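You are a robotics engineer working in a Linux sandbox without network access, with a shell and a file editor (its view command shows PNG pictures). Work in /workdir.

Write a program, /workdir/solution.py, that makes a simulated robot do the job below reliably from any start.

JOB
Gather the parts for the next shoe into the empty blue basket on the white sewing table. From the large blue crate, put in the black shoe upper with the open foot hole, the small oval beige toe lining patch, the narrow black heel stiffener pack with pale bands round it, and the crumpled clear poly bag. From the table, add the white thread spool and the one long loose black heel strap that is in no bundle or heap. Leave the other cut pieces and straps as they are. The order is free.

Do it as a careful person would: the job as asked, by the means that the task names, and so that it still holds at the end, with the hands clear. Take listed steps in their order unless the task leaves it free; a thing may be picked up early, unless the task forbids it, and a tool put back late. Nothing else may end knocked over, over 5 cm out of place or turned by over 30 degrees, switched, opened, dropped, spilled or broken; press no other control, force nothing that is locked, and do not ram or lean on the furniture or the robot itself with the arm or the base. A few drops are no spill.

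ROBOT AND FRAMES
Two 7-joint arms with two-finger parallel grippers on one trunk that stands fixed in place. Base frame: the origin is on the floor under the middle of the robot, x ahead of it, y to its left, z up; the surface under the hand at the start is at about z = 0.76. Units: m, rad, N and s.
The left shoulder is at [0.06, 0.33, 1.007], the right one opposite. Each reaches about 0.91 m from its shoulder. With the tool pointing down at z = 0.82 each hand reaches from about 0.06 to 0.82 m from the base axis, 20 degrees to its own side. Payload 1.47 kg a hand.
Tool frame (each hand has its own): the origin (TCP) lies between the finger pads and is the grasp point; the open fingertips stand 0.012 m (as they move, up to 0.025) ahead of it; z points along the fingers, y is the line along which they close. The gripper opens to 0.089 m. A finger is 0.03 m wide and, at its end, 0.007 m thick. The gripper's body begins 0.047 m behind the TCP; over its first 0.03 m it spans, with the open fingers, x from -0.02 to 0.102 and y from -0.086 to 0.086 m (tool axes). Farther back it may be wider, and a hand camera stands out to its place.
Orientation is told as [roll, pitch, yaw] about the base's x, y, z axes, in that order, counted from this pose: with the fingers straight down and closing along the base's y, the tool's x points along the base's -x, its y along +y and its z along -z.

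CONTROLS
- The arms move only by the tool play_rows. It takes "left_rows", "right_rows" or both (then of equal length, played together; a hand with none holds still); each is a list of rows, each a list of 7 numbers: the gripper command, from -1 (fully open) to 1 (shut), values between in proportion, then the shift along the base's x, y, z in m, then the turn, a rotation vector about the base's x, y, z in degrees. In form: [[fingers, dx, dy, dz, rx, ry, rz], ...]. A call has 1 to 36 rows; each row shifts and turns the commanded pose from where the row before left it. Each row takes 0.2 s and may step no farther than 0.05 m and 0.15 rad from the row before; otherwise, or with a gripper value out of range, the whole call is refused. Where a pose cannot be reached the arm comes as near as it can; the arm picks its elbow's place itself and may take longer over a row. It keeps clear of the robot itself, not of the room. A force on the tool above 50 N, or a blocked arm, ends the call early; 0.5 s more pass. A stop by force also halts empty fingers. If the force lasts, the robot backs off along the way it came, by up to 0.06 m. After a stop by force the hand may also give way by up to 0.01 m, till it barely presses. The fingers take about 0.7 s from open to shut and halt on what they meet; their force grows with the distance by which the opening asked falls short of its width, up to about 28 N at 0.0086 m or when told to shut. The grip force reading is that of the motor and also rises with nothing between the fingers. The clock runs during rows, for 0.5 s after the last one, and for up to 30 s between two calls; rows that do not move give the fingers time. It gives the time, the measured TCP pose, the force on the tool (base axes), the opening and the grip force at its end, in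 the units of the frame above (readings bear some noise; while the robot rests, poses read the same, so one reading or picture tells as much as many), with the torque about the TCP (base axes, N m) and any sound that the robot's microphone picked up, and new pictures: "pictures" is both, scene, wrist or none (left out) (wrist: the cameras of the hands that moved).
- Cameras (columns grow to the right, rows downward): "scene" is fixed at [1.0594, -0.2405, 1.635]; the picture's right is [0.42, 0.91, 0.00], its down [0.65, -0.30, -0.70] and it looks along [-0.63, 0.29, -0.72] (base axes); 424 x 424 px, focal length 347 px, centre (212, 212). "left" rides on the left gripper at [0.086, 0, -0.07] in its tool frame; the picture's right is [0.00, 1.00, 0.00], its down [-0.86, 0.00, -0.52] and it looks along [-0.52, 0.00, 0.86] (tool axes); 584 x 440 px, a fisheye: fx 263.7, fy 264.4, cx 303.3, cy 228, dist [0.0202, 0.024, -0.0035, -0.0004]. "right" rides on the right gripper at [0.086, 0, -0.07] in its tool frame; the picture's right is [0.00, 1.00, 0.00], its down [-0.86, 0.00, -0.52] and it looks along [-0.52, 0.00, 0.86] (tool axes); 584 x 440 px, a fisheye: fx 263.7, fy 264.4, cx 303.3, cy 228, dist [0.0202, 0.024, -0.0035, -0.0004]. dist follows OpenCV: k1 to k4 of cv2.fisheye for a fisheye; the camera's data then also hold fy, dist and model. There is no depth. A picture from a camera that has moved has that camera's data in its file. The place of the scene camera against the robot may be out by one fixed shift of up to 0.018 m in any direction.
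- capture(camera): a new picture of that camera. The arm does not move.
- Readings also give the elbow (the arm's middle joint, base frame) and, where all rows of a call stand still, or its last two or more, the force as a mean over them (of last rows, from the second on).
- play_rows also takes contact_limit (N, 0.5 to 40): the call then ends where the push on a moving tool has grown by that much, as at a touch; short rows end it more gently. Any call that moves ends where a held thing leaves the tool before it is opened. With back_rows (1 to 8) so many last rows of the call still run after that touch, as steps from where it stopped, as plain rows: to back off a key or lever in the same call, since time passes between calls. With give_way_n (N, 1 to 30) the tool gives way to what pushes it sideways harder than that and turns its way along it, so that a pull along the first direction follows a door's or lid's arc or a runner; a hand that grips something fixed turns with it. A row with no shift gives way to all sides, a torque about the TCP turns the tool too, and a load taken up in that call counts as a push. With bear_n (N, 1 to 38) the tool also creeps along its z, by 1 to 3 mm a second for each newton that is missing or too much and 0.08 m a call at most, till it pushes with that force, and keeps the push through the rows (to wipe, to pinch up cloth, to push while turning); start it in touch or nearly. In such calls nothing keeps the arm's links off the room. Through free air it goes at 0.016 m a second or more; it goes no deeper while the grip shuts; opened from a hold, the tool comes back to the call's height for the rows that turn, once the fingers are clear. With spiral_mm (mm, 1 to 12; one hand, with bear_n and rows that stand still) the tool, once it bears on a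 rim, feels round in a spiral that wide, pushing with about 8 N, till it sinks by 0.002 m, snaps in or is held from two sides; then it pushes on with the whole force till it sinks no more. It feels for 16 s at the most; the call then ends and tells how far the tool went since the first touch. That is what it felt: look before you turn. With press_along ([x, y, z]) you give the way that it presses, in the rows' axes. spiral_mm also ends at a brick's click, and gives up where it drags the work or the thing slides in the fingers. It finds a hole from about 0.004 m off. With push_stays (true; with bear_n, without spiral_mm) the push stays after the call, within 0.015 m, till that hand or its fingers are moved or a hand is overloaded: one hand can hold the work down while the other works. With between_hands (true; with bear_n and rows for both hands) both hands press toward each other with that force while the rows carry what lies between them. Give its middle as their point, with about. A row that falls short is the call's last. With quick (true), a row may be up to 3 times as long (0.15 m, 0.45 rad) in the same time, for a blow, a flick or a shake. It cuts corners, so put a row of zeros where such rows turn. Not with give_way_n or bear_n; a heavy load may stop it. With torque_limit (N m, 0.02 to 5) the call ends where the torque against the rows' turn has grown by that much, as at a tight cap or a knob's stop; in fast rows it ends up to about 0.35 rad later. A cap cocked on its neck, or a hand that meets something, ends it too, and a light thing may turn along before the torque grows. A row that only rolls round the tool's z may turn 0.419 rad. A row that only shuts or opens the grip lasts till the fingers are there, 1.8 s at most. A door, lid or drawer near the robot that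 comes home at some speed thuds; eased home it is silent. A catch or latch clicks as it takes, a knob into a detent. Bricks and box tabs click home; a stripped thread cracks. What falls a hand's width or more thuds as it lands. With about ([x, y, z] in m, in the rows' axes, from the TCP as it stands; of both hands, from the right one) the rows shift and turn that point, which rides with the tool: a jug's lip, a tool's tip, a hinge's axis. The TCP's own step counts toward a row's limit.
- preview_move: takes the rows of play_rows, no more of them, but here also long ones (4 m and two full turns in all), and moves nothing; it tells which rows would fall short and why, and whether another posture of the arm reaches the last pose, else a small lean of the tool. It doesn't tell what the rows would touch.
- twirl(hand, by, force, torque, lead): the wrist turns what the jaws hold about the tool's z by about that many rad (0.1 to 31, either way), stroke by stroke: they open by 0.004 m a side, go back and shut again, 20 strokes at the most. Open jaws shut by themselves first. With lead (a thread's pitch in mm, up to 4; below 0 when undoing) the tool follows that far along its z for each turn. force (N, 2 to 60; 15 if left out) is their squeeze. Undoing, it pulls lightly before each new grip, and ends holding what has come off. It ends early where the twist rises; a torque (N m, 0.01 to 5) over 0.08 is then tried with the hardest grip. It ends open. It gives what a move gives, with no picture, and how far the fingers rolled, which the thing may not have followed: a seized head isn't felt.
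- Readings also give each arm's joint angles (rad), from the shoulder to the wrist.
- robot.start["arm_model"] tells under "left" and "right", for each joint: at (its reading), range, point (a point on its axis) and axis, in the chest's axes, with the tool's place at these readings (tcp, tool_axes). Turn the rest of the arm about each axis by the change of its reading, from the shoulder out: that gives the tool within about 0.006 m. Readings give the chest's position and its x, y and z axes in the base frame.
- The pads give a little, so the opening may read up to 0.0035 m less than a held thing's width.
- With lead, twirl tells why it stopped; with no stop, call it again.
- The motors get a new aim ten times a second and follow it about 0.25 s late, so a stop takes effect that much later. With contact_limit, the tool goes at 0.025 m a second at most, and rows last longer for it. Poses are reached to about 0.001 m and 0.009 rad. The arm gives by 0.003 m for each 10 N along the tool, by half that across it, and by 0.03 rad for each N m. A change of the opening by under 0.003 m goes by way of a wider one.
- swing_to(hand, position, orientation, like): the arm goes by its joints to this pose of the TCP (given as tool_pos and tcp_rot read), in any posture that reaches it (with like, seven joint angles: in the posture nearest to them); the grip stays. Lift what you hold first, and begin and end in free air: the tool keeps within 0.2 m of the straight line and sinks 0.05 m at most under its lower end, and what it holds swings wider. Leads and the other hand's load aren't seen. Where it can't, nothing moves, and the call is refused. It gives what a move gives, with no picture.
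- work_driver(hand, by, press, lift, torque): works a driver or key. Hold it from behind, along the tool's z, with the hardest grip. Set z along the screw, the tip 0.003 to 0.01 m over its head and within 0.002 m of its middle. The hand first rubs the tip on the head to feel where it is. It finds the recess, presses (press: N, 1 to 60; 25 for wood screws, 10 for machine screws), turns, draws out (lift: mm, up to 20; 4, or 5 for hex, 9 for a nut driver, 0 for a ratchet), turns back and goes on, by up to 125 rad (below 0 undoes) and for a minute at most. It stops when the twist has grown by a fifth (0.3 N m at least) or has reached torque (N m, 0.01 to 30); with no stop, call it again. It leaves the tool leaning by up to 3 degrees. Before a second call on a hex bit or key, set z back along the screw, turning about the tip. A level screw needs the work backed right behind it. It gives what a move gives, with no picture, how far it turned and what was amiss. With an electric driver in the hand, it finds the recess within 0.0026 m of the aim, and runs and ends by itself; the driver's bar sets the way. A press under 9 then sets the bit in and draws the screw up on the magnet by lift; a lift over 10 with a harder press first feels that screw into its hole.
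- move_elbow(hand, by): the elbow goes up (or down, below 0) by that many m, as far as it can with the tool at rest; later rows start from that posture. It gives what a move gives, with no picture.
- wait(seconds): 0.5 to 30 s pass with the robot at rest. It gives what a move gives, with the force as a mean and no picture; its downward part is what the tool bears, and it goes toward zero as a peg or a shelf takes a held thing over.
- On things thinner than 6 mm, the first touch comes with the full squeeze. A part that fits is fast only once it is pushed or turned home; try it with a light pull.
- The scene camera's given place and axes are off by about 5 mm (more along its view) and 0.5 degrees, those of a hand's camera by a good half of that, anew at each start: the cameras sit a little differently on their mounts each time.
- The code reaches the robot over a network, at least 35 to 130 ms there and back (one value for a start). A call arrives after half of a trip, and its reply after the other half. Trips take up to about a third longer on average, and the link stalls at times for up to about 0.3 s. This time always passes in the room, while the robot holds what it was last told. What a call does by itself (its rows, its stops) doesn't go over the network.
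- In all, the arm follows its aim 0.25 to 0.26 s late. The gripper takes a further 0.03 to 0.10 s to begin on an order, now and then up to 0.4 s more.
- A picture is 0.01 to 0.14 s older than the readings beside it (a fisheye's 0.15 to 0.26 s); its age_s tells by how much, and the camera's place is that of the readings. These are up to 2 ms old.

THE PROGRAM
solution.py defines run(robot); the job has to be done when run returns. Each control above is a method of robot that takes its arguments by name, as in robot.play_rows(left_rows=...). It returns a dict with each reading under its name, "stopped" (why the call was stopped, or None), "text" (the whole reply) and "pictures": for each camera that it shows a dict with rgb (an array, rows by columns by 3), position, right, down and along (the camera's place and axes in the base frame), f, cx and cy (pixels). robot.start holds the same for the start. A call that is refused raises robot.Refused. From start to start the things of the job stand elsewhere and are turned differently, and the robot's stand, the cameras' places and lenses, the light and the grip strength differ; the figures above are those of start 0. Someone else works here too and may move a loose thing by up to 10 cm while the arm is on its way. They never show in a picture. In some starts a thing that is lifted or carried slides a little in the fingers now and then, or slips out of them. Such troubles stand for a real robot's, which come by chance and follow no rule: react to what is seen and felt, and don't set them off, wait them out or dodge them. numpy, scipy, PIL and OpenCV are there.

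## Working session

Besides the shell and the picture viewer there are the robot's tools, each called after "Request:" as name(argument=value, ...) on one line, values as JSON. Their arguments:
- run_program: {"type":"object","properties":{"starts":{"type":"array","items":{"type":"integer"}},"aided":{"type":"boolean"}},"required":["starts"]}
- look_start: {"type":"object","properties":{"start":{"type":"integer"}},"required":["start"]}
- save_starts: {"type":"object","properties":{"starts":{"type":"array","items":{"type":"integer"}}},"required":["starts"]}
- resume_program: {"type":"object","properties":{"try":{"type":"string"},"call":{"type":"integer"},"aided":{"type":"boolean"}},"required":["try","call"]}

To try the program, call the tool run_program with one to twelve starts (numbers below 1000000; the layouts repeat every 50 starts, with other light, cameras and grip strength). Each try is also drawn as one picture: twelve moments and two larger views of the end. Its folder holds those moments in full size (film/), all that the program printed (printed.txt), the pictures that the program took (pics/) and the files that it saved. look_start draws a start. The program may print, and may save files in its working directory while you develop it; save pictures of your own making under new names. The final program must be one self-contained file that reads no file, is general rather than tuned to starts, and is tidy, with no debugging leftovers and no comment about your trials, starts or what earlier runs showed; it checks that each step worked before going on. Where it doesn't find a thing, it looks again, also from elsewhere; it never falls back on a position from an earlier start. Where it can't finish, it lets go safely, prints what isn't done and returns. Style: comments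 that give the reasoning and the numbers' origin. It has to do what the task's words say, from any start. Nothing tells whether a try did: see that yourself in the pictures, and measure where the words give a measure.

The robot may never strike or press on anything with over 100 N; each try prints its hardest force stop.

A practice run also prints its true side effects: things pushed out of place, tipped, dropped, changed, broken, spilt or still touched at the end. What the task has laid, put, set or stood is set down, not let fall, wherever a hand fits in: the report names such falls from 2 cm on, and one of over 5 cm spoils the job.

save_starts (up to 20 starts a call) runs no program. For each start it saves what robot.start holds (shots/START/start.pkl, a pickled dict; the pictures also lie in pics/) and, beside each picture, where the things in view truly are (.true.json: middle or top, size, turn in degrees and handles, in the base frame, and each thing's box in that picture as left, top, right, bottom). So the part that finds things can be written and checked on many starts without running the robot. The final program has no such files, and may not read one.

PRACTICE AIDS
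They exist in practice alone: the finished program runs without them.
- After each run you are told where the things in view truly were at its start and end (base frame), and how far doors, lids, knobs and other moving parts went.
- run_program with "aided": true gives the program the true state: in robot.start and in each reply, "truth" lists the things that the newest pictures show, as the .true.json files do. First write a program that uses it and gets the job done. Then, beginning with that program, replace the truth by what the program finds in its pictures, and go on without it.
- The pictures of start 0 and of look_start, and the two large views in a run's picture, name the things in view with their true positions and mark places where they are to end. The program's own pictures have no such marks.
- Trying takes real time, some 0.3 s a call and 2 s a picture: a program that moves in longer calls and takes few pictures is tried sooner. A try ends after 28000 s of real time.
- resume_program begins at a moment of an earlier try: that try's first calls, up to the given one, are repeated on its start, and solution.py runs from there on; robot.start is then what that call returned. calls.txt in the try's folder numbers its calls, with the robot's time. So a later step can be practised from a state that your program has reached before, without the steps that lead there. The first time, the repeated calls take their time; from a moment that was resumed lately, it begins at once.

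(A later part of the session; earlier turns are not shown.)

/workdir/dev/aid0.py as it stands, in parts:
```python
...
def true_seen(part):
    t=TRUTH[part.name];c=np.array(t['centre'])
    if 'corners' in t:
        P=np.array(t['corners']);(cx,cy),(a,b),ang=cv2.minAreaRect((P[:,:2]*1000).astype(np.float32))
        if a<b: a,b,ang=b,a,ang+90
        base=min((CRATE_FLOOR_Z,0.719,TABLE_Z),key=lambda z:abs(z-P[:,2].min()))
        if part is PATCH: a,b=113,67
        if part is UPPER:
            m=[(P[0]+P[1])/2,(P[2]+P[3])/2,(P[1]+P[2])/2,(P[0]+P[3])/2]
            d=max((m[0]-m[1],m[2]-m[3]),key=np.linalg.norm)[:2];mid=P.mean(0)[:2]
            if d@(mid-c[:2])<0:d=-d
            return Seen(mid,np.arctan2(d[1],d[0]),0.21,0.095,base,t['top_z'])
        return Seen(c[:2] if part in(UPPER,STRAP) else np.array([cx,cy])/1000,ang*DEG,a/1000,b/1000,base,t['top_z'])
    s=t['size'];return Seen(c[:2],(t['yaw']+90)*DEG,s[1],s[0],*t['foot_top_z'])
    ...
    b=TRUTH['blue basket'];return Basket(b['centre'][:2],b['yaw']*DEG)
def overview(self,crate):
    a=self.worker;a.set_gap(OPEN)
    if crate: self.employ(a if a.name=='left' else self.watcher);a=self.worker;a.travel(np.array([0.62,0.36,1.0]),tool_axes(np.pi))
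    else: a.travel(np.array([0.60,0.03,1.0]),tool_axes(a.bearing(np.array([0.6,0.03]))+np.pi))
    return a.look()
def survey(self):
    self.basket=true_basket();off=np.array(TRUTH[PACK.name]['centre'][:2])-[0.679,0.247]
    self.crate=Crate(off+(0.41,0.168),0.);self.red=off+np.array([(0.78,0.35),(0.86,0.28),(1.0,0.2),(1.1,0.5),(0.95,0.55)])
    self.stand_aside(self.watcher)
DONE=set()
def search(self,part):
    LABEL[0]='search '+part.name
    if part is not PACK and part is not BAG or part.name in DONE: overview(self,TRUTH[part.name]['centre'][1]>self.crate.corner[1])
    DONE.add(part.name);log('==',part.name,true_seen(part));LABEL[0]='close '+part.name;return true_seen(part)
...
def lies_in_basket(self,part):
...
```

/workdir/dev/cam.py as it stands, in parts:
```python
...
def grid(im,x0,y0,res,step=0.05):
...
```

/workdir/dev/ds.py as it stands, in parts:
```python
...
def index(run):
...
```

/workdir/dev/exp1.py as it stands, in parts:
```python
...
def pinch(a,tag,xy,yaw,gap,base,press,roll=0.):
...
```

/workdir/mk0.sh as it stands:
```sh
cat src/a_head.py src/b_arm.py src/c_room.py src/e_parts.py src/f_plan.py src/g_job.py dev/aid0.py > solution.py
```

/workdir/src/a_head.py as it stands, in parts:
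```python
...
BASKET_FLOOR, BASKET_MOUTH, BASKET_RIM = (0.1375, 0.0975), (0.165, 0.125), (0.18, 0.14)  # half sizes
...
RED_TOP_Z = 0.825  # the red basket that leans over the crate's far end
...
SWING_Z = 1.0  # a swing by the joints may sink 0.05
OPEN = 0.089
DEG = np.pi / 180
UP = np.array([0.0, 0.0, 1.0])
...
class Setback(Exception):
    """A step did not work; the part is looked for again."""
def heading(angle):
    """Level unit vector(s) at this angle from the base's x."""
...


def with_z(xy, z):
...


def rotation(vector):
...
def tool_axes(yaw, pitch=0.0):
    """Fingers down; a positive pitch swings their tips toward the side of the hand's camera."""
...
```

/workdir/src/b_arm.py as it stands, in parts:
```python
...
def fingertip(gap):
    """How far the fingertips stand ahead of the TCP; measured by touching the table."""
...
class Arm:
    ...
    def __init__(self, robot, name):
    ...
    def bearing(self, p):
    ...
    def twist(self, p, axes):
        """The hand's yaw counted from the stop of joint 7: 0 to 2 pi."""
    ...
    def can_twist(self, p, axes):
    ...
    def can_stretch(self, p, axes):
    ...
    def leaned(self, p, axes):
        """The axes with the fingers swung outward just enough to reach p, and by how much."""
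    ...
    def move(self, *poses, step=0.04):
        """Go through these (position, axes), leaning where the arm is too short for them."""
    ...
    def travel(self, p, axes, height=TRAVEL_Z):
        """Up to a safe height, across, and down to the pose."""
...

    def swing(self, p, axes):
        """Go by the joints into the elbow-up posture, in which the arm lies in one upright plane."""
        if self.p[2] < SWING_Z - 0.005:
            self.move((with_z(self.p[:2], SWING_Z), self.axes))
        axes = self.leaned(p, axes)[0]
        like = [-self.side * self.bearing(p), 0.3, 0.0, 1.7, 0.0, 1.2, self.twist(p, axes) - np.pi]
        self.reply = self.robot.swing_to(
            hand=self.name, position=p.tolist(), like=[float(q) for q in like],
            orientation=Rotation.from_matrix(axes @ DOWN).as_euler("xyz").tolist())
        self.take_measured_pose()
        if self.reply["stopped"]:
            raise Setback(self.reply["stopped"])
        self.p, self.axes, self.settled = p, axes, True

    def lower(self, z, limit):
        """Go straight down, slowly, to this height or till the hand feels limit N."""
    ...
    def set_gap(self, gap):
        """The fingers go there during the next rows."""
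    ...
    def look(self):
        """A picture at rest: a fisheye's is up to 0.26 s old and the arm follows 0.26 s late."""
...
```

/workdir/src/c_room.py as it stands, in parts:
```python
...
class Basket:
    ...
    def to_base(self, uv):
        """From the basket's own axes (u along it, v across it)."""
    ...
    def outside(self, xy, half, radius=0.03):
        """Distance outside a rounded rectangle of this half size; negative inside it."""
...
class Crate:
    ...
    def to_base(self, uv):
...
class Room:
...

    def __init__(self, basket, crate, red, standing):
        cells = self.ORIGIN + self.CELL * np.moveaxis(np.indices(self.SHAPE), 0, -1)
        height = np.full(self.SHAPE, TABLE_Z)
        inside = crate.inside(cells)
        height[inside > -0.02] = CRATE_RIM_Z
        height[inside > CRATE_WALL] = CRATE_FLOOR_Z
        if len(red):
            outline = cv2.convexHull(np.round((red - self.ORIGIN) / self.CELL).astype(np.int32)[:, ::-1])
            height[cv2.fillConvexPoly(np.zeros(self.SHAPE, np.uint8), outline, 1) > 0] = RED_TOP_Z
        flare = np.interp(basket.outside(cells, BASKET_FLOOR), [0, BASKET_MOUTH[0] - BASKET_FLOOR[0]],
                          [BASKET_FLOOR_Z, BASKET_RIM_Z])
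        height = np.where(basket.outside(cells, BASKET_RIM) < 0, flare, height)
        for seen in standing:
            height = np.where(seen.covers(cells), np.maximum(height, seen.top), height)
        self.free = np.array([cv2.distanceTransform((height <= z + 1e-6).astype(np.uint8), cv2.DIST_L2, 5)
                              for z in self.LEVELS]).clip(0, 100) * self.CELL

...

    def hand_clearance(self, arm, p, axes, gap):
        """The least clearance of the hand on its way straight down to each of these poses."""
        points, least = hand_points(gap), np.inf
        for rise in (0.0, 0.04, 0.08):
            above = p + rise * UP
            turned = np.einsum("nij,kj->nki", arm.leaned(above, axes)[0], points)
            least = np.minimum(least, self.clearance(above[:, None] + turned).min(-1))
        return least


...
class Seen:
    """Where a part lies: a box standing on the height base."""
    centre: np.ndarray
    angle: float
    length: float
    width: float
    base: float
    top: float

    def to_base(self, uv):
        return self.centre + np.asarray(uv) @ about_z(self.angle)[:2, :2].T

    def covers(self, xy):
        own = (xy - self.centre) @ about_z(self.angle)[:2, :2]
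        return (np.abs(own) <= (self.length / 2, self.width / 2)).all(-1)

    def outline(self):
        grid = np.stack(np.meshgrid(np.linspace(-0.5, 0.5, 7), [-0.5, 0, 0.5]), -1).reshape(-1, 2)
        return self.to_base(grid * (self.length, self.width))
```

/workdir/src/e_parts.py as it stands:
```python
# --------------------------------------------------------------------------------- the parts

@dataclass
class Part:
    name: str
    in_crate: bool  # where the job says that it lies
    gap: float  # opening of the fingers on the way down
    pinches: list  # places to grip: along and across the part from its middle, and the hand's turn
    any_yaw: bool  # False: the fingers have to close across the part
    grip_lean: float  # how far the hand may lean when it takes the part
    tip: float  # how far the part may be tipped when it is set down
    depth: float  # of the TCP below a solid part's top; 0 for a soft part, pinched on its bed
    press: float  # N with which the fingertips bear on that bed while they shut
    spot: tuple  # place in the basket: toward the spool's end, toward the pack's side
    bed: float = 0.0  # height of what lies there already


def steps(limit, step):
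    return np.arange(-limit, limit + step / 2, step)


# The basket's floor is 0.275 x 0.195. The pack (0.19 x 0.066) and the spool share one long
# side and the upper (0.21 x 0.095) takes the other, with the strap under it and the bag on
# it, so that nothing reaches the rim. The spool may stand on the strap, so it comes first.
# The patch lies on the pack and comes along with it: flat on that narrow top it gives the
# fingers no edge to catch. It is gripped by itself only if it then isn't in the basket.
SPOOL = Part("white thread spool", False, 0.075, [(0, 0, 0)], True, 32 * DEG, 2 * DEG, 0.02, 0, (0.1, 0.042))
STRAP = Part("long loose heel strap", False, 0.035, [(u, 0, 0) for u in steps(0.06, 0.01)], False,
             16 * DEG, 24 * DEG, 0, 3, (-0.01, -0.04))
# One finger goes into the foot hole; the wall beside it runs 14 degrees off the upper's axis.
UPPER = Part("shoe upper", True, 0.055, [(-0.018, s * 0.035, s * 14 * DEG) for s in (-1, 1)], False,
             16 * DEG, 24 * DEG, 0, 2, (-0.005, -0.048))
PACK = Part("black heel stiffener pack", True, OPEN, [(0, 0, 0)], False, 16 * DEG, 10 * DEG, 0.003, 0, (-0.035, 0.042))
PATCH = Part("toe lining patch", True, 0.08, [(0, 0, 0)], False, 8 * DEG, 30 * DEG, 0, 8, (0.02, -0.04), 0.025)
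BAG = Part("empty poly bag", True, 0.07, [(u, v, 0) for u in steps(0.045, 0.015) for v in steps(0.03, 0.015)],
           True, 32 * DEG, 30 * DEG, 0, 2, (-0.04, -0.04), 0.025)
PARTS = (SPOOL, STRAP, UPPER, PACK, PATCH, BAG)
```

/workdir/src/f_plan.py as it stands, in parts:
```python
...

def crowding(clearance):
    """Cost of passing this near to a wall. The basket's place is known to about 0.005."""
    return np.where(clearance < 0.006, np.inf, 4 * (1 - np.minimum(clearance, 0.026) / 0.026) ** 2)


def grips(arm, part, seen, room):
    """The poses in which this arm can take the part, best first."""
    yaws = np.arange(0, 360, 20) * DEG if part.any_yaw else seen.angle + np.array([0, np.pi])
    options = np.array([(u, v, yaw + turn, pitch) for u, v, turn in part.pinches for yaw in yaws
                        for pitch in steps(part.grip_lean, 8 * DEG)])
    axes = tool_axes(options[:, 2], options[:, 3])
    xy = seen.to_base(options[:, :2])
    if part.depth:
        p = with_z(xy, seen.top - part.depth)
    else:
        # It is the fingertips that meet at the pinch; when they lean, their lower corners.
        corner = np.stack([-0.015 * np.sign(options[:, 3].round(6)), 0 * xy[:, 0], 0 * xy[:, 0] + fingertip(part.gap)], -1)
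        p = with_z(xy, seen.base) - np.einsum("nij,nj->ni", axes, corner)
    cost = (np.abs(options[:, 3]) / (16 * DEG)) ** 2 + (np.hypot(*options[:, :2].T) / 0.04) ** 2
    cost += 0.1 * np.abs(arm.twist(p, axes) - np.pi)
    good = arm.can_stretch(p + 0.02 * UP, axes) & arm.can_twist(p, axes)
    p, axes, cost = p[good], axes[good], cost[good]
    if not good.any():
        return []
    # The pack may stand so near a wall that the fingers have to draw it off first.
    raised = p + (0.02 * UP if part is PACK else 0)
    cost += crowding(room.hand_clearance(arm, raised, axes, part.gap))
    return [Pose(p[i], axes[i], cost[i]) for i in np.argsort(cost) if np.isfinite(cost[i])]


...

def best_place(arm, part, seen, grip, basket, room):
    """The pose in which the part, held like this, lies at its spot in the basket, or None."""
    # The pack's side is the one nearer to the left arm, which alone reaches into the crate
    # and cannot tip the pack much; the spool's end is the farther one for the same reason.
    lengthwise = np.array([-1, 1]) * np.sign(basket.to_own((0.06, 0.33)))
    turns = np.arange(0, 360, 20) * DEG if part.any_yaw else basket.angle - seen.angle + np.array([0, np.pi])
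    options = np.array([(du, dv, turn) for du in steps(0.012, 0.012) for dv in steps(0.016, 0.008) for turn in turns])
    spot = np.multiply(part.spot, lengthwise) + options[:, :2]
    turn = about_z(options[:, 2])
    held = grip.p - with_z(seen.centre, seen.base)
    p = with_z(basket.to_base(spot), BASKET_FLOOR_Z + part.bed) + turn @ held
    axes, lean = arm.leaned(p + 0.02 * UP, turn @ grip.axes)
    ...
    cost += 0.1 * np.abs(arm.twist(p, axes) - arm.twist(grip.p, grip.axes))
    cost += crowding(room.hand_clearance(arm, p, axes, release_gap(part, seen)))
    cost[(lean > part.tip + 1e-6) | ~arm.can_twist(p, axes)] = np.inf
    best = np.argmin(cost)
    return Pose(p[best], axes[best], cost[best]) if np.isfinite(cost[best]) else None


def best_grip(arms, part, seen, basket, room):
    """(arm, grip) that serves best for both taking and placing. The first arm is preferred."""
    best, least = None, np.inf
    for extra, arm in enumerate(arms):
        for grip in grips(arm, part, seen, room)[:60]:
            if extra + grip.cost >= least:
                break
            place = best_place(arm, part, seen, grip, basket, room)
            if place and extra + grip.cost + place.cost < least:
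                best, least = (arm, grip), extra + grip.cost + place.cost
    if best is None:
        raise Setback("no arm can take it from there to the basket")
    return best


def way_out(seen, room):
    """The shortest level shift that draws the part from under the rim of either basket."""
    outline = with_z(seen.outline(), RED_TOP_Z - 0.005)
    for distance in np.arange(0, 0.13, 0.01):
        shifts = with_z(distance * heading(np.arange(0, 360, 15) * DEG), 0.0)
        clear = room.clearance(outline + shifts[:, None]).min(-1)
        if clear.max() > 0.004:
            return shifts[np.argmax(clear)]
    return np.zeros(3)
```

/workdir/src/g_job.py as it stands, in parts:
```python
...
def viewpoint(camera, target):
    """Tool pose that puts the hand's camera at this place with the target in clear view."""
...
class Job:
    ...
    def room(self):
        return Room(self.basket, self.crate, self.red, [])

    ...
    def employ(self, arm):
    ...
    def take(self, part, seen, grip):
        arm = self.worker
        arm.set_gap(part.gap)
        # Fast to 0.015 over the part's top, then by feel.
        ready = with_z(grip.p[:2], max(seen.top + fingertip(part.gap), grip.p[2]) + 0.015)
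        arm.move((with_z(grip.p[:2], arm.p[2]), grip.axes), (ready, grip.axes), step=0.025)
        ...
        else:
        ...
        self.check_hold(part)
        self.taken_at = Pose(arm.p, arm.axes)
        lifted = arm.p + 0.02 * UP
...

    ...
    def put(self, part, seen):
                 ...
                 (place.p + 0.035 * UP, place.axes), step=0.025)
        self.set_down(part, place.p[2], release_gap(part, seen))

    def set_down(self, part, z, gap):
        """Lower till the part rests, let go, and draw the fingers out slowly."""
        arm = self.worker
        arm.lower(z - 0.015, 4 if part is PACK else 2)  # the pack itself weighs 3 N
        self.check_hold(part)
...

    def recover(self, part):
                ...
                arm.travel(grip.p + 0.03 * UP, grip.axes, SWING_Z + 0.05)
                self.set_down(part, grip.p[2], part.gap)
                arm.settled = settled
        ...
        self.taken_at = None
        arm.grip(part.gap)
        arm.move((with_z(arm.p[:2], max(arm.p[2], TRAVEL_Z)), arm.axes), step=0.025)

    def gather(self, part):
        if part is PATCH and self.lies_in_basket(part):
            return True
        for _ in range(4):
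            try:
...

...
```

View /workdir/viz/m.png

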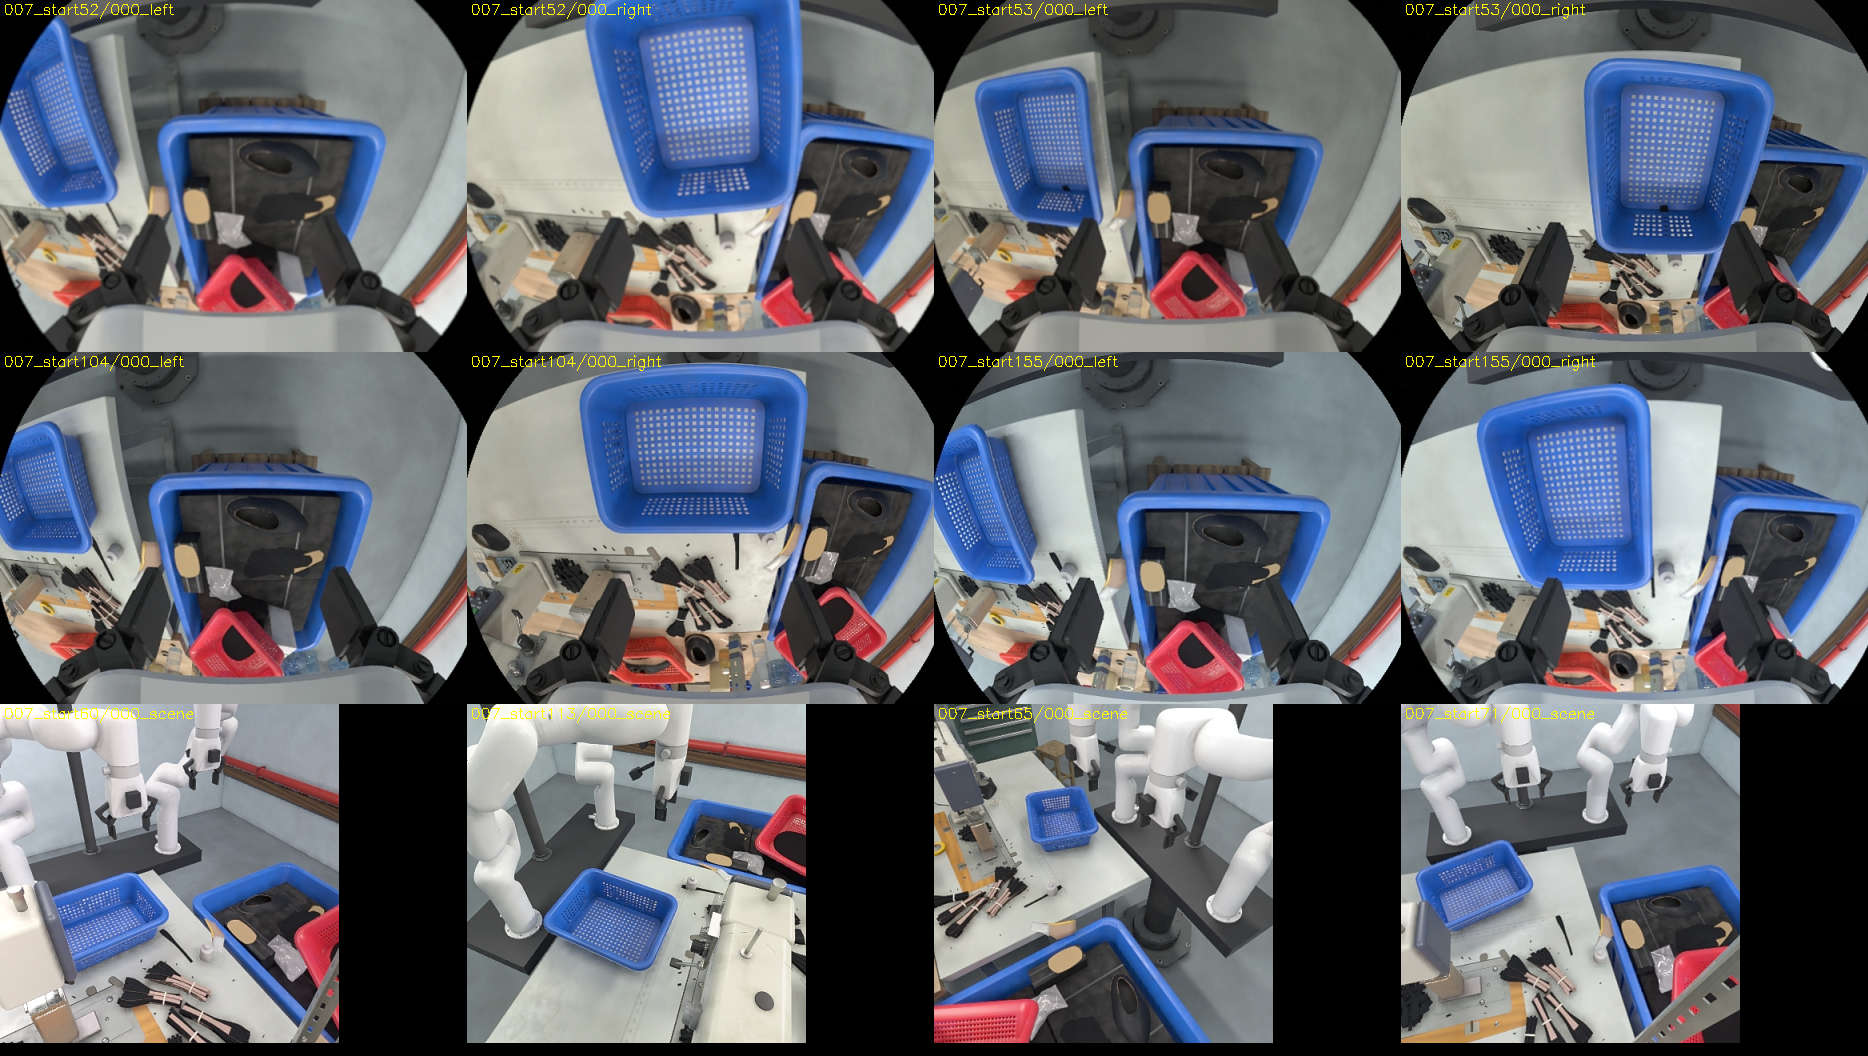

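```bash
cd /workdir && python3 - <<'EOF'
import re
open('src/e_parts.py','w').write('''# --------------------------------------------------------------------------------- the parts

@dataclass
class Pinch:
    """One way to grip a part."""
    gap: float  # opening of the fingers on the way down
    along: float = 0.0  # place on the part, from its middle
    across: float = 0.0
    turn: float = None  # of the hand from closing across the part; None if any will do
    lean: float = 0.0  # how far the hand may lean
    cost: float = 0.0
    step: float = 0.0  # how much lower the finger nearer to the part's end has to stand


@dataclass
class Part:
    name: str
    in_crate: bool  # where the job says that it lies
    pinches: list
    tip: float  # how far the part may be tipped when it is set down
    depth: float  # of the TCP below a solid part's top; 0 for a soft part, pinched on its bed
    press: float  # N with which the fingertips bear on that bed while they shut
    spot: tuple  # place in the basket: toward the spool's end, toward the pack's side
    bed: float = 0.0  # height of what lies there already


def steps(limit, step):
    return np.arange(-limit, limit + step / 2, step)


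# The basket's floor is 0.275 x 0.195. The pack (0.19 x 0.066) and the spool share one long
# side and the upper (0.21 x 0.095) takes the other, with the flat parts under it and the bag
# on it, so that nothing reaches the rim. The spool may stand on the strap and the patch lies
# on the pack, which gives the order.
SPOOL = Part("white thread spool", False, [Pinch(0.075, lean=32 * DEG)], 2 * DEG, 0.02, 0, (0.1, 0.042))
# Fingers that shut along the strap raise a loop that lies deep between the pads. Shutting
# across it they hold only its edges, but need less room beside the basket.
STRAP = Part("long loose heel strap", False,
             [Pinch(0.06, u, turn=90 * DEG) for u in steps(0.04, 0.01)]
             + [Pinch(0.035, u, turn=0, lean=16 * DEG, cost=6) for u in steps(0.06, 0.01)],
             24 * DEG, 0, 4, (-0.01, -0.04))
# The patch (0.113 long) is as wide as the pack under it, so only its ends offer an edge. One
# fingertip stands 0.006 beyond an end and pushes it; the other pins the patch, which buckles.
PATCH = Part("toe lining patch", True,
             [Pinch(0.07, s * 0.0275, turn=90 * DEG, step=0.0015) for s in (-1, 1)]
             + [Pinch(0.085, turn=0, lean=16 * DEG, cost=6)],
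             30 * DEG, 0, 7, (0.0, -0.04))
# One finger goes into the foot hole; the wall beside it runs 14 degrees off the upper's axis.
UPPER = Part("shoe upper", True, [Pinch(0.055, -0.018, s * 0.035, s * 14 * DEG, 16 * DEG) for s in (-1, 1)],
             24 * DEG, 0, 2, (-0.005, -0.048))
PACK = Part("black heel stiffener pack", True, [Pinch(OPEN, turn=0, lean=16 * DEG)], 10 * DEG, 0.003, 0, (-0.035, 0.042))
BAG = Part("empty poly bag", True,
           [Pinch(0.07, u, v, lean=32 * DEG) for u in steps(0.045, 0.015) for v in steps(0.03, 0.015)],
           30 * DEG, 0, 2, (-0.04, -0.04), 0.025)
PARTS = (SPOOL, STRAP, PATCH, UPPER, PACK, BAG)


''')
s=open('src/f_plan.py').read()
a=s.index('@dataclass\nclass Pose');b=s.index('def crowding')
s=s[:a]+'''@dataclass
class Pose:
    p: np.ndarray
    axes: np.ndarray
    gap: float
    cost: float = 0.0


'''+s[b:]
a=s.index('def grips');b=s.index('def best_place')
s=s[:a]+'''def grips(arm, part, pinch, seen, room):
    """The poses in which this arm can take the part with this pinch."""
    yaws = np.arange(0, 360, 20) * DEG if pinch.turn is None else seen.angle + pinch.turn + np.array([0, np.pi])
    yaw, pitch = (grid.ravel() for grid in np.meshgrid(yaws, steps(pinch.lean, 8 * DEG).round(6)))
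    xy = seen.to_base((pinch.along, pinch.across))
    axes = tool_axes(yaw, pitch)
    roll = np.sign(axes[:, :2, 1] @ (xy - seen.centre)) * pinch.step / pinch.gap
    axes = axes @ rotation(np.multiply.outer(roll, [1.0, 0.0, 0.0]))
    # A soft part is met by the fingertips; when they lean, by their lower corners.
    contact = np.stack([-0.015 * np.sign(pitch), 0 * pitch, 0 * pitch + fingertip(pinch.gap)], -1)
    if part.depth:
        p = np.tile(with_z(xy, seen.top - part.depth), (len(axes), 1))
    else:
        p = with_z(xy, seen.base) - np.einsum("nij,nj->ni", axes, contact)
    good = arm.can_stretch(p + 0.02 * UP, axes) & arm.can_twist(p, axes)
    if not good.any() or pinch.step and not seen.bed_reaches(np.sign(pinch.along)):
        return []
    p, axes, pitch = p[good], axes[good], pitch[good]
    cost = pinch.cost + (pitch / (16 * DEG)) ** 2 + (np.hypot(pinch.along, pinch.across) / 0.04) ** 2
    cost += 0.1 * np.abs(arm.twist(p, axes) - np.pi)
    # The pack may stand so near a wall that the fingers have to draw it off first.
    cost += crowding(room.hand_clearance(arm, p + (0.02 * UP if part is PACK else 0), axes, pinch.gap))
    return [Pose(p[i], axes[i], pinch.gap, cost[i]) for i in np.flatnonzero(np.isfinite(cost))]


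def release_gap(part, seen, grip):
    """Opening that frees the part and still fits between the basket's walls."""
    return min(seen.width + 0.014 if part.depth else 0.06, grip.gap)


'''+s[b:]
s=s.replace("turns = np.arange(0, 360, 20) * DEG if part.any_yaw else basket.angle - seen.angle + np.array([0, np.pi])",
 "round_part = part.pinches[0].turn is None\n    turns = np.arange(0, 360, 20) * DEG if round_part else basket.angle - seen.angle + np.array([0, np.pi])")
s=s.replace("    cost += crowding(room.hand_clearance(arm, p, axes, release_gap(part, seen)))","    gap = release_gap(part, seen, grip)\n    cost += crowding(room.hand_clearance(arm, p, axes, gap))")
s=s.replace("Pose(p[best], axes[best], cost[best])","Pose(p[best], axes[best], gap, cost[best])")
a=s.index('def best_grip')
s=s[:a]+'''def best_grip(arms, part, seen, basket, room):
    """(arm, grip) that serves best for both taking and placing. The first arm is preferred."""
    best, least = None, np.inf
    for extra, arm in enumerate(arms):
        options = [grip for pinch in part.pinches for grip in grips(arm, part, pinch, seen, room)]
        for grip in sorted(options, key=lambda grip: grip.cost)[:60]:
            if extra + grip.cost >= least:
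                break
            place = best_place(arm, part, seen, grip, basket, room)
            if place and extra + grip.cost + place.cost < least:
                best, least = (arm, grip), extra + grip.cost + place.cost
    if best is None:
        raise Setback("no arm can take it from there to the basket")
    return best


def way_out(seen, room):
    """The shortest level shift that draws the part from under the rim of either basket."""
    for distance in np.arange(0, 0.13, 0.01):
        shifts = distance * heading(np.arange(0, 360, 15) * DEG)
        clear = room.from_rims(seen.outline() + shifts[:, None]).min(-1)
        if clear.max() > 0.006:
            return with_z(shifts[np.argmax(clear)], 0.0)
    return np.zeros(3)


'''
open('src/f_plan.py','w').write(s)

s=open('src/c_room.py').read()
s=s.replace("def __init__(self, basket, crate, red, standing):","def __init__(self, basket, crate, red):")
s=s.replace('''        if len(red):
            outline = cv2.convexHull(np.round((red - self.ORIGIN) / self.CELL).astype(np.int32)[:, ::-1])
            height[cv2.fillConvexPoly(np.zeros(self.SHAPE, np.uint8), outline, 1) > 0] = RED_TOP_Z
''','''        under_red = np.zeros(self.SHAPE, np.uint8)
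        if len(red):
            cv2.fillConvexPoly(under_red, cv2.convexHull(self.cell(red)[:, ::-1].astype(np.int32)), 1)
        height[under_red > 0] = RED_TOP_Z
''')
a=s.index("        height = np.where(basket.outside(cells, BASKET_RIM) < 0");b=s.index("    def hand_clearance")
s=s[:a]+'''        under_blue = basket.outside(cells, BASKET_RIM) < 0
        height = np.where(under_blue, flare, height)
        self.free = np.array([self.distances(height > z + 1e-6) for z in self.LEVELS])
        self.open_sky = self.distances(under_blue | (under_red > 0))

    def cell(self, xy):
        return np.round((xy - self.ORIGIN) / self.CELL).astype(int).clip(0, np.array(self.SHAPE) - 1)

    def distances(self, taken):
        return cv2.distanceTransform((~taken).astype(np.uint8), cv2.DIST_L2, 5).clip(0, 100) * self.CELL

    def from_rims(self, xy):
        """Level distance to the nearest place that has a basket's rim over it."""
        cell = self.cell(xy)
        return self.open_sky[cell[..., 0], cell[..., 1]]

    def clearance(self, points):
        """Level distance from each point to whatever reaches up to its height."""
        cell = self.cell(points[..., :2])
        level = (np.searchsorted(self.LEVELS, points[..., 2] - 0.002) - 1).clip(0)
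        return self.free[level, cell[..., 0], cell[..., 1]]

'''+s[b:]
s=s.replace('''    top: float

''','''    top: float
    bed: "Seen" = None  # the other part that it lies on, if any

''')
s=s.replace('''    def outline(self):''','''    def bed_reaches(self, end):
        """Whether a fingertip finds the same footing 0.015 beyond this end (1 or -1)."""
        return self.bed is None or self.bed.covers(self.to_base((end * (self.length / 2 + 0.015), 0)))

    def outline(self):''')
open('src/c_room.py','w').write(s)

s=open('src/g_job.py').read()
s=s.replace("self.red, [])","self.red)")
s=s.replace("        arm.set_gap(part.gap)\n        # Fast","        arm.set_gap(grip.gap)\n        # Fast").replace("fingertip(part.gap), grip.p[2])","fingertip(grip.gap), grip.p[2])")
s=s.replace("Pose(arm.p, arm.axes)","Pose(arm.p, arm.axes, grip.gap)")
s=s.replace("self.set_down(part, place.p[2], release_gap(part, seen))","self.set_down(part, place.p[2], place.gap)")
s=s.replace("self.set_down(part, grip.p[2], part.gap)","self.set_down(part, grip.p[2], grip.gap)")
s=s.replace("        arm.grip(part.gap)\n","        arm.grip(part.pinches[0].gap)\n")
s=s.replace('''        if part is PATCH and self.lies_in_basket(part):
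            return True
''','')
s=s.replace("arm.lower(z - 0.015, 4 if part is PACK else 2)  # the pack itself weighs 3 N","arm.lower(z - 0.015, 2 if part is SPOOL else 4)  # a soft part's hanging ends push back a little")
open('src/g_job.py','w').write(s)

s=open('src/b_arm.py').read()
a=s.index("    def swing(self");b=s.index("        axes = self.leaned(p, axes)[0]\n        like")
s=s[:a]+'''    def swing(self, p, axes):
        """Go by the joints, by way of a pose near the trunk: a wide arc meets the sewing machine."""
        if self.p[2] < SWING_Z - 0.005:
            self.move((with_z(self.p[:2], SWING_Z), self.axes))
        if abs(self.bearing(p) - self.bearing(self.p)) > 30 * DEG:
            far = max(p, self.p, key=lambda q: np.linalg.norm((q - self.shoulder)[:2]))
            near = with_z(self.shoulder[:2] + 0.35 * heading(self.bearing(far)), SWING_Z + 0.08)
            if np.linalg.norm((far - self.shoulder)[:2]) > 0.45:
                self.swing_once(near, tool_axes(self.bearing(near) + np.pi))
        self.swing_once(p, axes)

    def swing_once(self, p, axes):
        """It ends in the elbow-up posture, in which the arm lies in one upright plane."""
'''+s[b:]
open('src/b_arm.py','w').write(s)

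s=open('dev/aid0.py').read()
s=s.replace("        return Seen(c[:2] if part in(UPPER,STRAP) else np.array([cx,cy])/1000,ang*DEG,a/1000,b/1000,base,t['top_z'])","        return Seen(c[:2] if part in(UPPER,STRAP) else np.array([cx,cy])/1000,ang*DEG,a/1000,b/1000,base,t['top_z'],true_seen(PACK) if part is PATCH and base==0.719 else None)")
open('dev/aid0.py','w').write(s)
EOF
cat dev/plan_test.py
```

```text
import sys,pickle,time,os
sys.path.insert(0,'dev');from truth import layout
os.makedirs('/tmp/pt',exist_ok=True);src=open('solution.py').read();here=os.getcwd();os.chdir('/tmp/pt');exec(src);os.chdir(here)
class Rb: pass
for k in range(35):
    r=Rb();r.start=pickle.load(open(f'shots/{k}/start.pkl','rb'));TRUTH.clear();TRUTH.update(layout(k))
    j=Job(r);j.stand_aside=lambda a:None;j.survey();out=[];t=time.time();room=j.room()
    for part in PARTS:
        if part.name not in TRUTH: out.append('-');continue
        s=true_seen(part)
        try:
            arm,g=best_grip((j.worker,j.watcher),part,s,j.basket,room);p=best_place(arm,part,s,g,j.basket,room)
            f=lambda P:'%2.0f/%2.0f'%(np.degrees(np.arccos(-P.axes[2,2])),1000*min(0.099,room.hand_clearance(arm,P.p[None],P.axes[None],part.gap if P is g else release_gap(part,s))[0]))
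            out.append('%s %s %s c%.1f'%(arm.name[0],f(g),f(p),g.cost+p.cost))
        except Setback as e: out.append('FAIL'+' '*14)
    print('%2d'%k,' | '.join(out),'%.1fs'%(time.time()-t))
```

```bash
cd /workdir && python3 - <<'EOF'
s=open('src/f_plan.py').read()
s=s.replace('''    if not good.any() or pinch.step and not seen.bed_reaches(np.sign(pinch.along)):
''','''    if seen.bed:
        for side in (-1, 1):  # both fingertips need their footing on it
            good &= seen.bed.covers(xy + side * (pinch.gap / 2 + 0.01) * axes[:, :2, 1])
    if not good.any():
''')
open('src/f_plan.py','w').write(s)
s=open('src/c_room.py').read()
a=s.index("    def bed_reaches");b=s.index("    def outline")
open('src/c_room.py','w').write(s[:a]+s[b:])
s=open('dev/plan_test.py').read()
s=s.replace("part.gap if P is g else release_gap(part,s)","P.gap").replace("c%.1f'","c%.0f'")
open('dev/plan_test.py','w').write(s)
EOF
sh mk0.sh; python3 dev/plan_test.py
```

```text
 0 l  8/94  9/14 c2 | l  0/81  0/26 c0 | l  1/78  5/32 c1 | l  0/60  0/24 c1 | l  0/ 0  0/17 c1 | l  0/14  0/34 c3 2.9s
 1 r  0/99  0/12 c2 | l  0/78  2/28 c0 | l  1/76 13/40 c1 | l  0/60  0/24 c1 | l  0/ 0  0/20 c1 | l 16/20 16/28 c3 3.3s
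 2 l 16/88 16/12 c2 | l  0/20  0/28 c1 | l  1/76  1/25 c1 | l  0/60  0/26 c1 | l  0/ 0  0/18 c1 | l  0/13  0/46 c3 2.4s
 3 l 24/36 24/18 c3 | r  8/12  8/16 c10 | l  1/76  1/24 c1 | l  0/60  0/24 c1 | l  0/ 0  0/20 c1 | l 16/20 16/44 c3 0.8s
 4 l  8/44  8/16 c1 | l  0/28  0/28 c0 | l  1/75  1/24 c1 | l  0/60  0/28 c1 | l  0/ 0  0/20 c1 | l 16/20 16/24 c3 0.6s
 5 l  8/34  8/12 c2 | r  0/28  0/28 c1 | l  1/76  1/24 c1 | l  0/60  0/24 c1 | l  0/ 0  0/20 c1 | l 16/20 16/36 c3 1.0s
 6 l  8/60  8/11 c2 | l  0/26  0/28 c0 | l  1/78  1/28 c1 | l  0/60  0/26 c1 | l  0/ 0  0/18 c1 | l  0/17  0/46 c3 1.4s
 7 l  8/83  8/13 c2 | l  0/61  0/26 c0 | l  1/75  3/30 c1 | l  0/60  0/25 c1 | l  0/ 0  0/17 c1 | l  0/11  0/29 c3 2.6s
 8 l  8/89  8/12 c2 | l  0/24 nan/26 c1 | l  1/76  1/25 c1 | l nan/60 nan/28 c1 | l  0/ 0  0/18 c1 | l  0/13  0/42 c3 1.5s
 9 r 16/24 16/20 c2 | l  0/86 14/38 c1 | l  1/76 13/40 c1 | l  0/60 12/38 c2 | l  0/ 0  0/20 c1 | l  0/13  4/32 c3 2.9s
10 l  0/71  0/12 c2 | l 16/24 16/12 c9 | l  1/75  1/24 c1 | l  0/60 nan/28 c1 | l  0/ 0  0/20 c1 | l  0/11  0/32 c3 1.9s
11 l  8/44  8/11 c2 | l  0/36  0/26 c0 | l  1/76  1/24 c1 | l  0/60  0/28 c1 | l  0/ 0  0/20 c1 | l  0/16  0/26 c3 1.0s
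12 l  8/99  8/11 c2 | l  0/28  0/26 c0 | l  1/75  1/26 c1 | l  0/60  0/26 c1 | l  0/ 0  0/18 c1 | l  0/11  0/26 c3 1.6s
13 l  0/76  0/11 c2 | l  0/99  0/28 c0 | l  1/75  1/28 c1 | l  0/60  0/28 c1 | l  0/ 0  0/16 c1 | l  0/13  0/36 c3 2.6s
14 l  8/99  8/11 c2 | l  0/22  0/25 c1 | l  1/76  1/26 c1 | l  0/60 nan/28 c1 | l  0/ 0  0/16 c1 | l  0/16  0/24 c3 1.4s
15 r  8/99  8/12 c2 | l  0/95 20/34 c1 | l  1/76 15/23 c3 | l  0/60 14/39 c2 | l  8/ 0  8/17 c1 | l  0/11 10/34 c3 3.6s
16 l  8/55  8/11 c2 | l  0/44 nan/28 c0 | l  1/78  1/28 c1 | l  0/60  0/26 c1 | l  0/ 0  0/18 c1 | l  0/17  0/46 c3 1.5s
17 l 16/99 16/12 c2 | l  0/99  0/26 c0 | l  1/78  1/24 c1 | l  0/60  0/25 c1 | l  0/ 0  0/18 c1 | l  0/14  0/25 c3 2.4s
18 r  8/99  8/11 c2 | l  0/93 14/41 c1 | l  1/76 13/38 c1 | l  0/60  8/34 c1 | l  0/ 0  0/18 c1 | l  0/11  2/26 c3 2.5s
19 l 16/68 16/14 c2 | l  0/60  0/28 c0 | l  1/76  1/24 c1 | l  0/60  0/26 c1 | l  0/ 0  0/20 c1 | l  0/16  0/28 c3 2.2s
20 l  0/58  0/12 c2 | l  0/52  0/28 c0 | l  1/75  1/28 c1 | l  0/60  0/28 c1 | l  0/ 0  0/20 c1 | l  0/11  0/28 c3 1.1s
21 l 16/99 18/16 c2 | l  0/94  0/26 c0 | l  1/75  3/26 c1 | l  0/60  0/26 c1 | l  0/ 0  0/18 c1 | l 16/20 16/25 c3 0.9s
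22 l  0/24  0/11 c2 | l  0/28  0/28 c0 | l  1/75  1/28 c1 | l  0/60  0/28 c1 | l  0/ 0  0/20 c1 | l 16/20 16/41 c3 0.7s
23 l  8/56  8/16 c2 | l  0/52  0/26 c0 | l  1/78  1/26 c1 | l  0/60 nan/28 c1 | l  8/ 0  8/20 c1 | l  0/17  0/42 c3 1.8s
24 l  8/36  8/12 c2 | l  0/22  0/26 c0 | l  1/75  1/25 c1 | l  0/60  0/28 c1 | l  0/ 0  0/20 c1 | l  0/13  0/28 c3 2.5s
25 r  0/99  0/ 8 c3 | l  0/99  8/34 c0 | l  1/78 15/39 c1 | l  0/60  8/30 c2 | l  0/ 0  0/18 c1 | l  0/14  0/30 c3 2.7s
26 l  8/30  8/12 c2 | l  0/23  0/25 c0 | l  1/78  1/26 c1 | l  0/60  0/28 c1 | l  8/ 0  8/20 c1 | l  0/14  0/39 c3 2.4s
27 l  8/99  8/16 c2 | l  0/44  0/28 c0 | l  1/76  1/28 c1 | l  0/60 nan/28 c1 | l  0/ 0  0/18 c1 | l  0/16  0/36 c3 1.4s
28 l  8/44  8/20 c2 | l  0/43  0/28 c0 | l  1/78  1/24 c1 | l  0/60  0/26 c1 | l  0/ 0  0/20 c1 | l  0/14  0/26 c3 1.1s
29 l  0/68  0/12 c2 | l  0/77  0/28 c0 | l  1/76  1/28 c1 | l  0/60  0/24 c1 | l  0/ 0  0/20 c1 | l  0/13  0/36 c3 1.9s
30 l  8/99  8/12 c2 | l  0/81  0/28 c0 | l  1/78  1/26 c1 | l  0/60  0/25 c1 | l  0/ 0  0/18 c1 | l  0/17  0/42 c3 1.7s
31 l  8/99  8/12 c2 | l  0/70  2/28 c0 | l  1/76  5/34 c1 | l  0/60  0/26 c1 | l  0/ 0  0/17 c1 | l  0/13  0/32 c3 0.9s
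32 l 16/99 16/14 c2 | l  0/52  0/26 c0 | l  1/75  1/26 c1 | l  0/60  0/26 c1 | l  0/ 0  0/20 c1 | l  0/13  0/26 c3 1.1s
33 l 16/99 16/14 c3 | l  0/99  0/26 c0 | l  1/78  1/26 c1 | l nan/60 nan/26 c1 | l  8/ 0  8/20 c1 | l  0/14  0/26 c3 2.5s
34 l  8/90  8/12 c2 | l  0/74  0/28 c0 | l  1/78  1/24 c1 | l  0/60 nan/24 c1 | l  0/ 0  0/20 c1 | l  0/17  0/41 c3 2.1s/workdir/dev/plan_test.py:13: RuntimeWarning: invalid value encountered in arccos
  f=lambda P:'%2.0f/%2.0f'%(np.degrees(np.arccos(-P.axes[2,2])),1000*min(0.099,room.hand_clearance(arm,P.p[None],P.axes[None],P.gap)[0]))
```

```bash
cd /workdir && python3 - <<'EOF'
s=open('dev/aid0.py').read()
a=s.index("def overview");b=s.index("def survey")
s=s[:a]+'''def overview(self,crate):
    if crate and self.worker.name!='left': self.employ(self.watcher)
    a=self.worker;a.set_gap(OPEN)
    c=self.crate.to_base((0.23,0.19) if crate else (0.21,-0.15))
    a.travel(*viewpoint(with_z(c+(0.08,0),1.08),with_z(c,0.72)))
    return a.look()
'''+s[b:]
s=s.replace("    if part is not PACK and part is not BAG or part.name in DONE: overview","    overview")
open('dev/aid0.py','w').write(s)
EOF
sh mk0.sh
```

```text
(no output)
```

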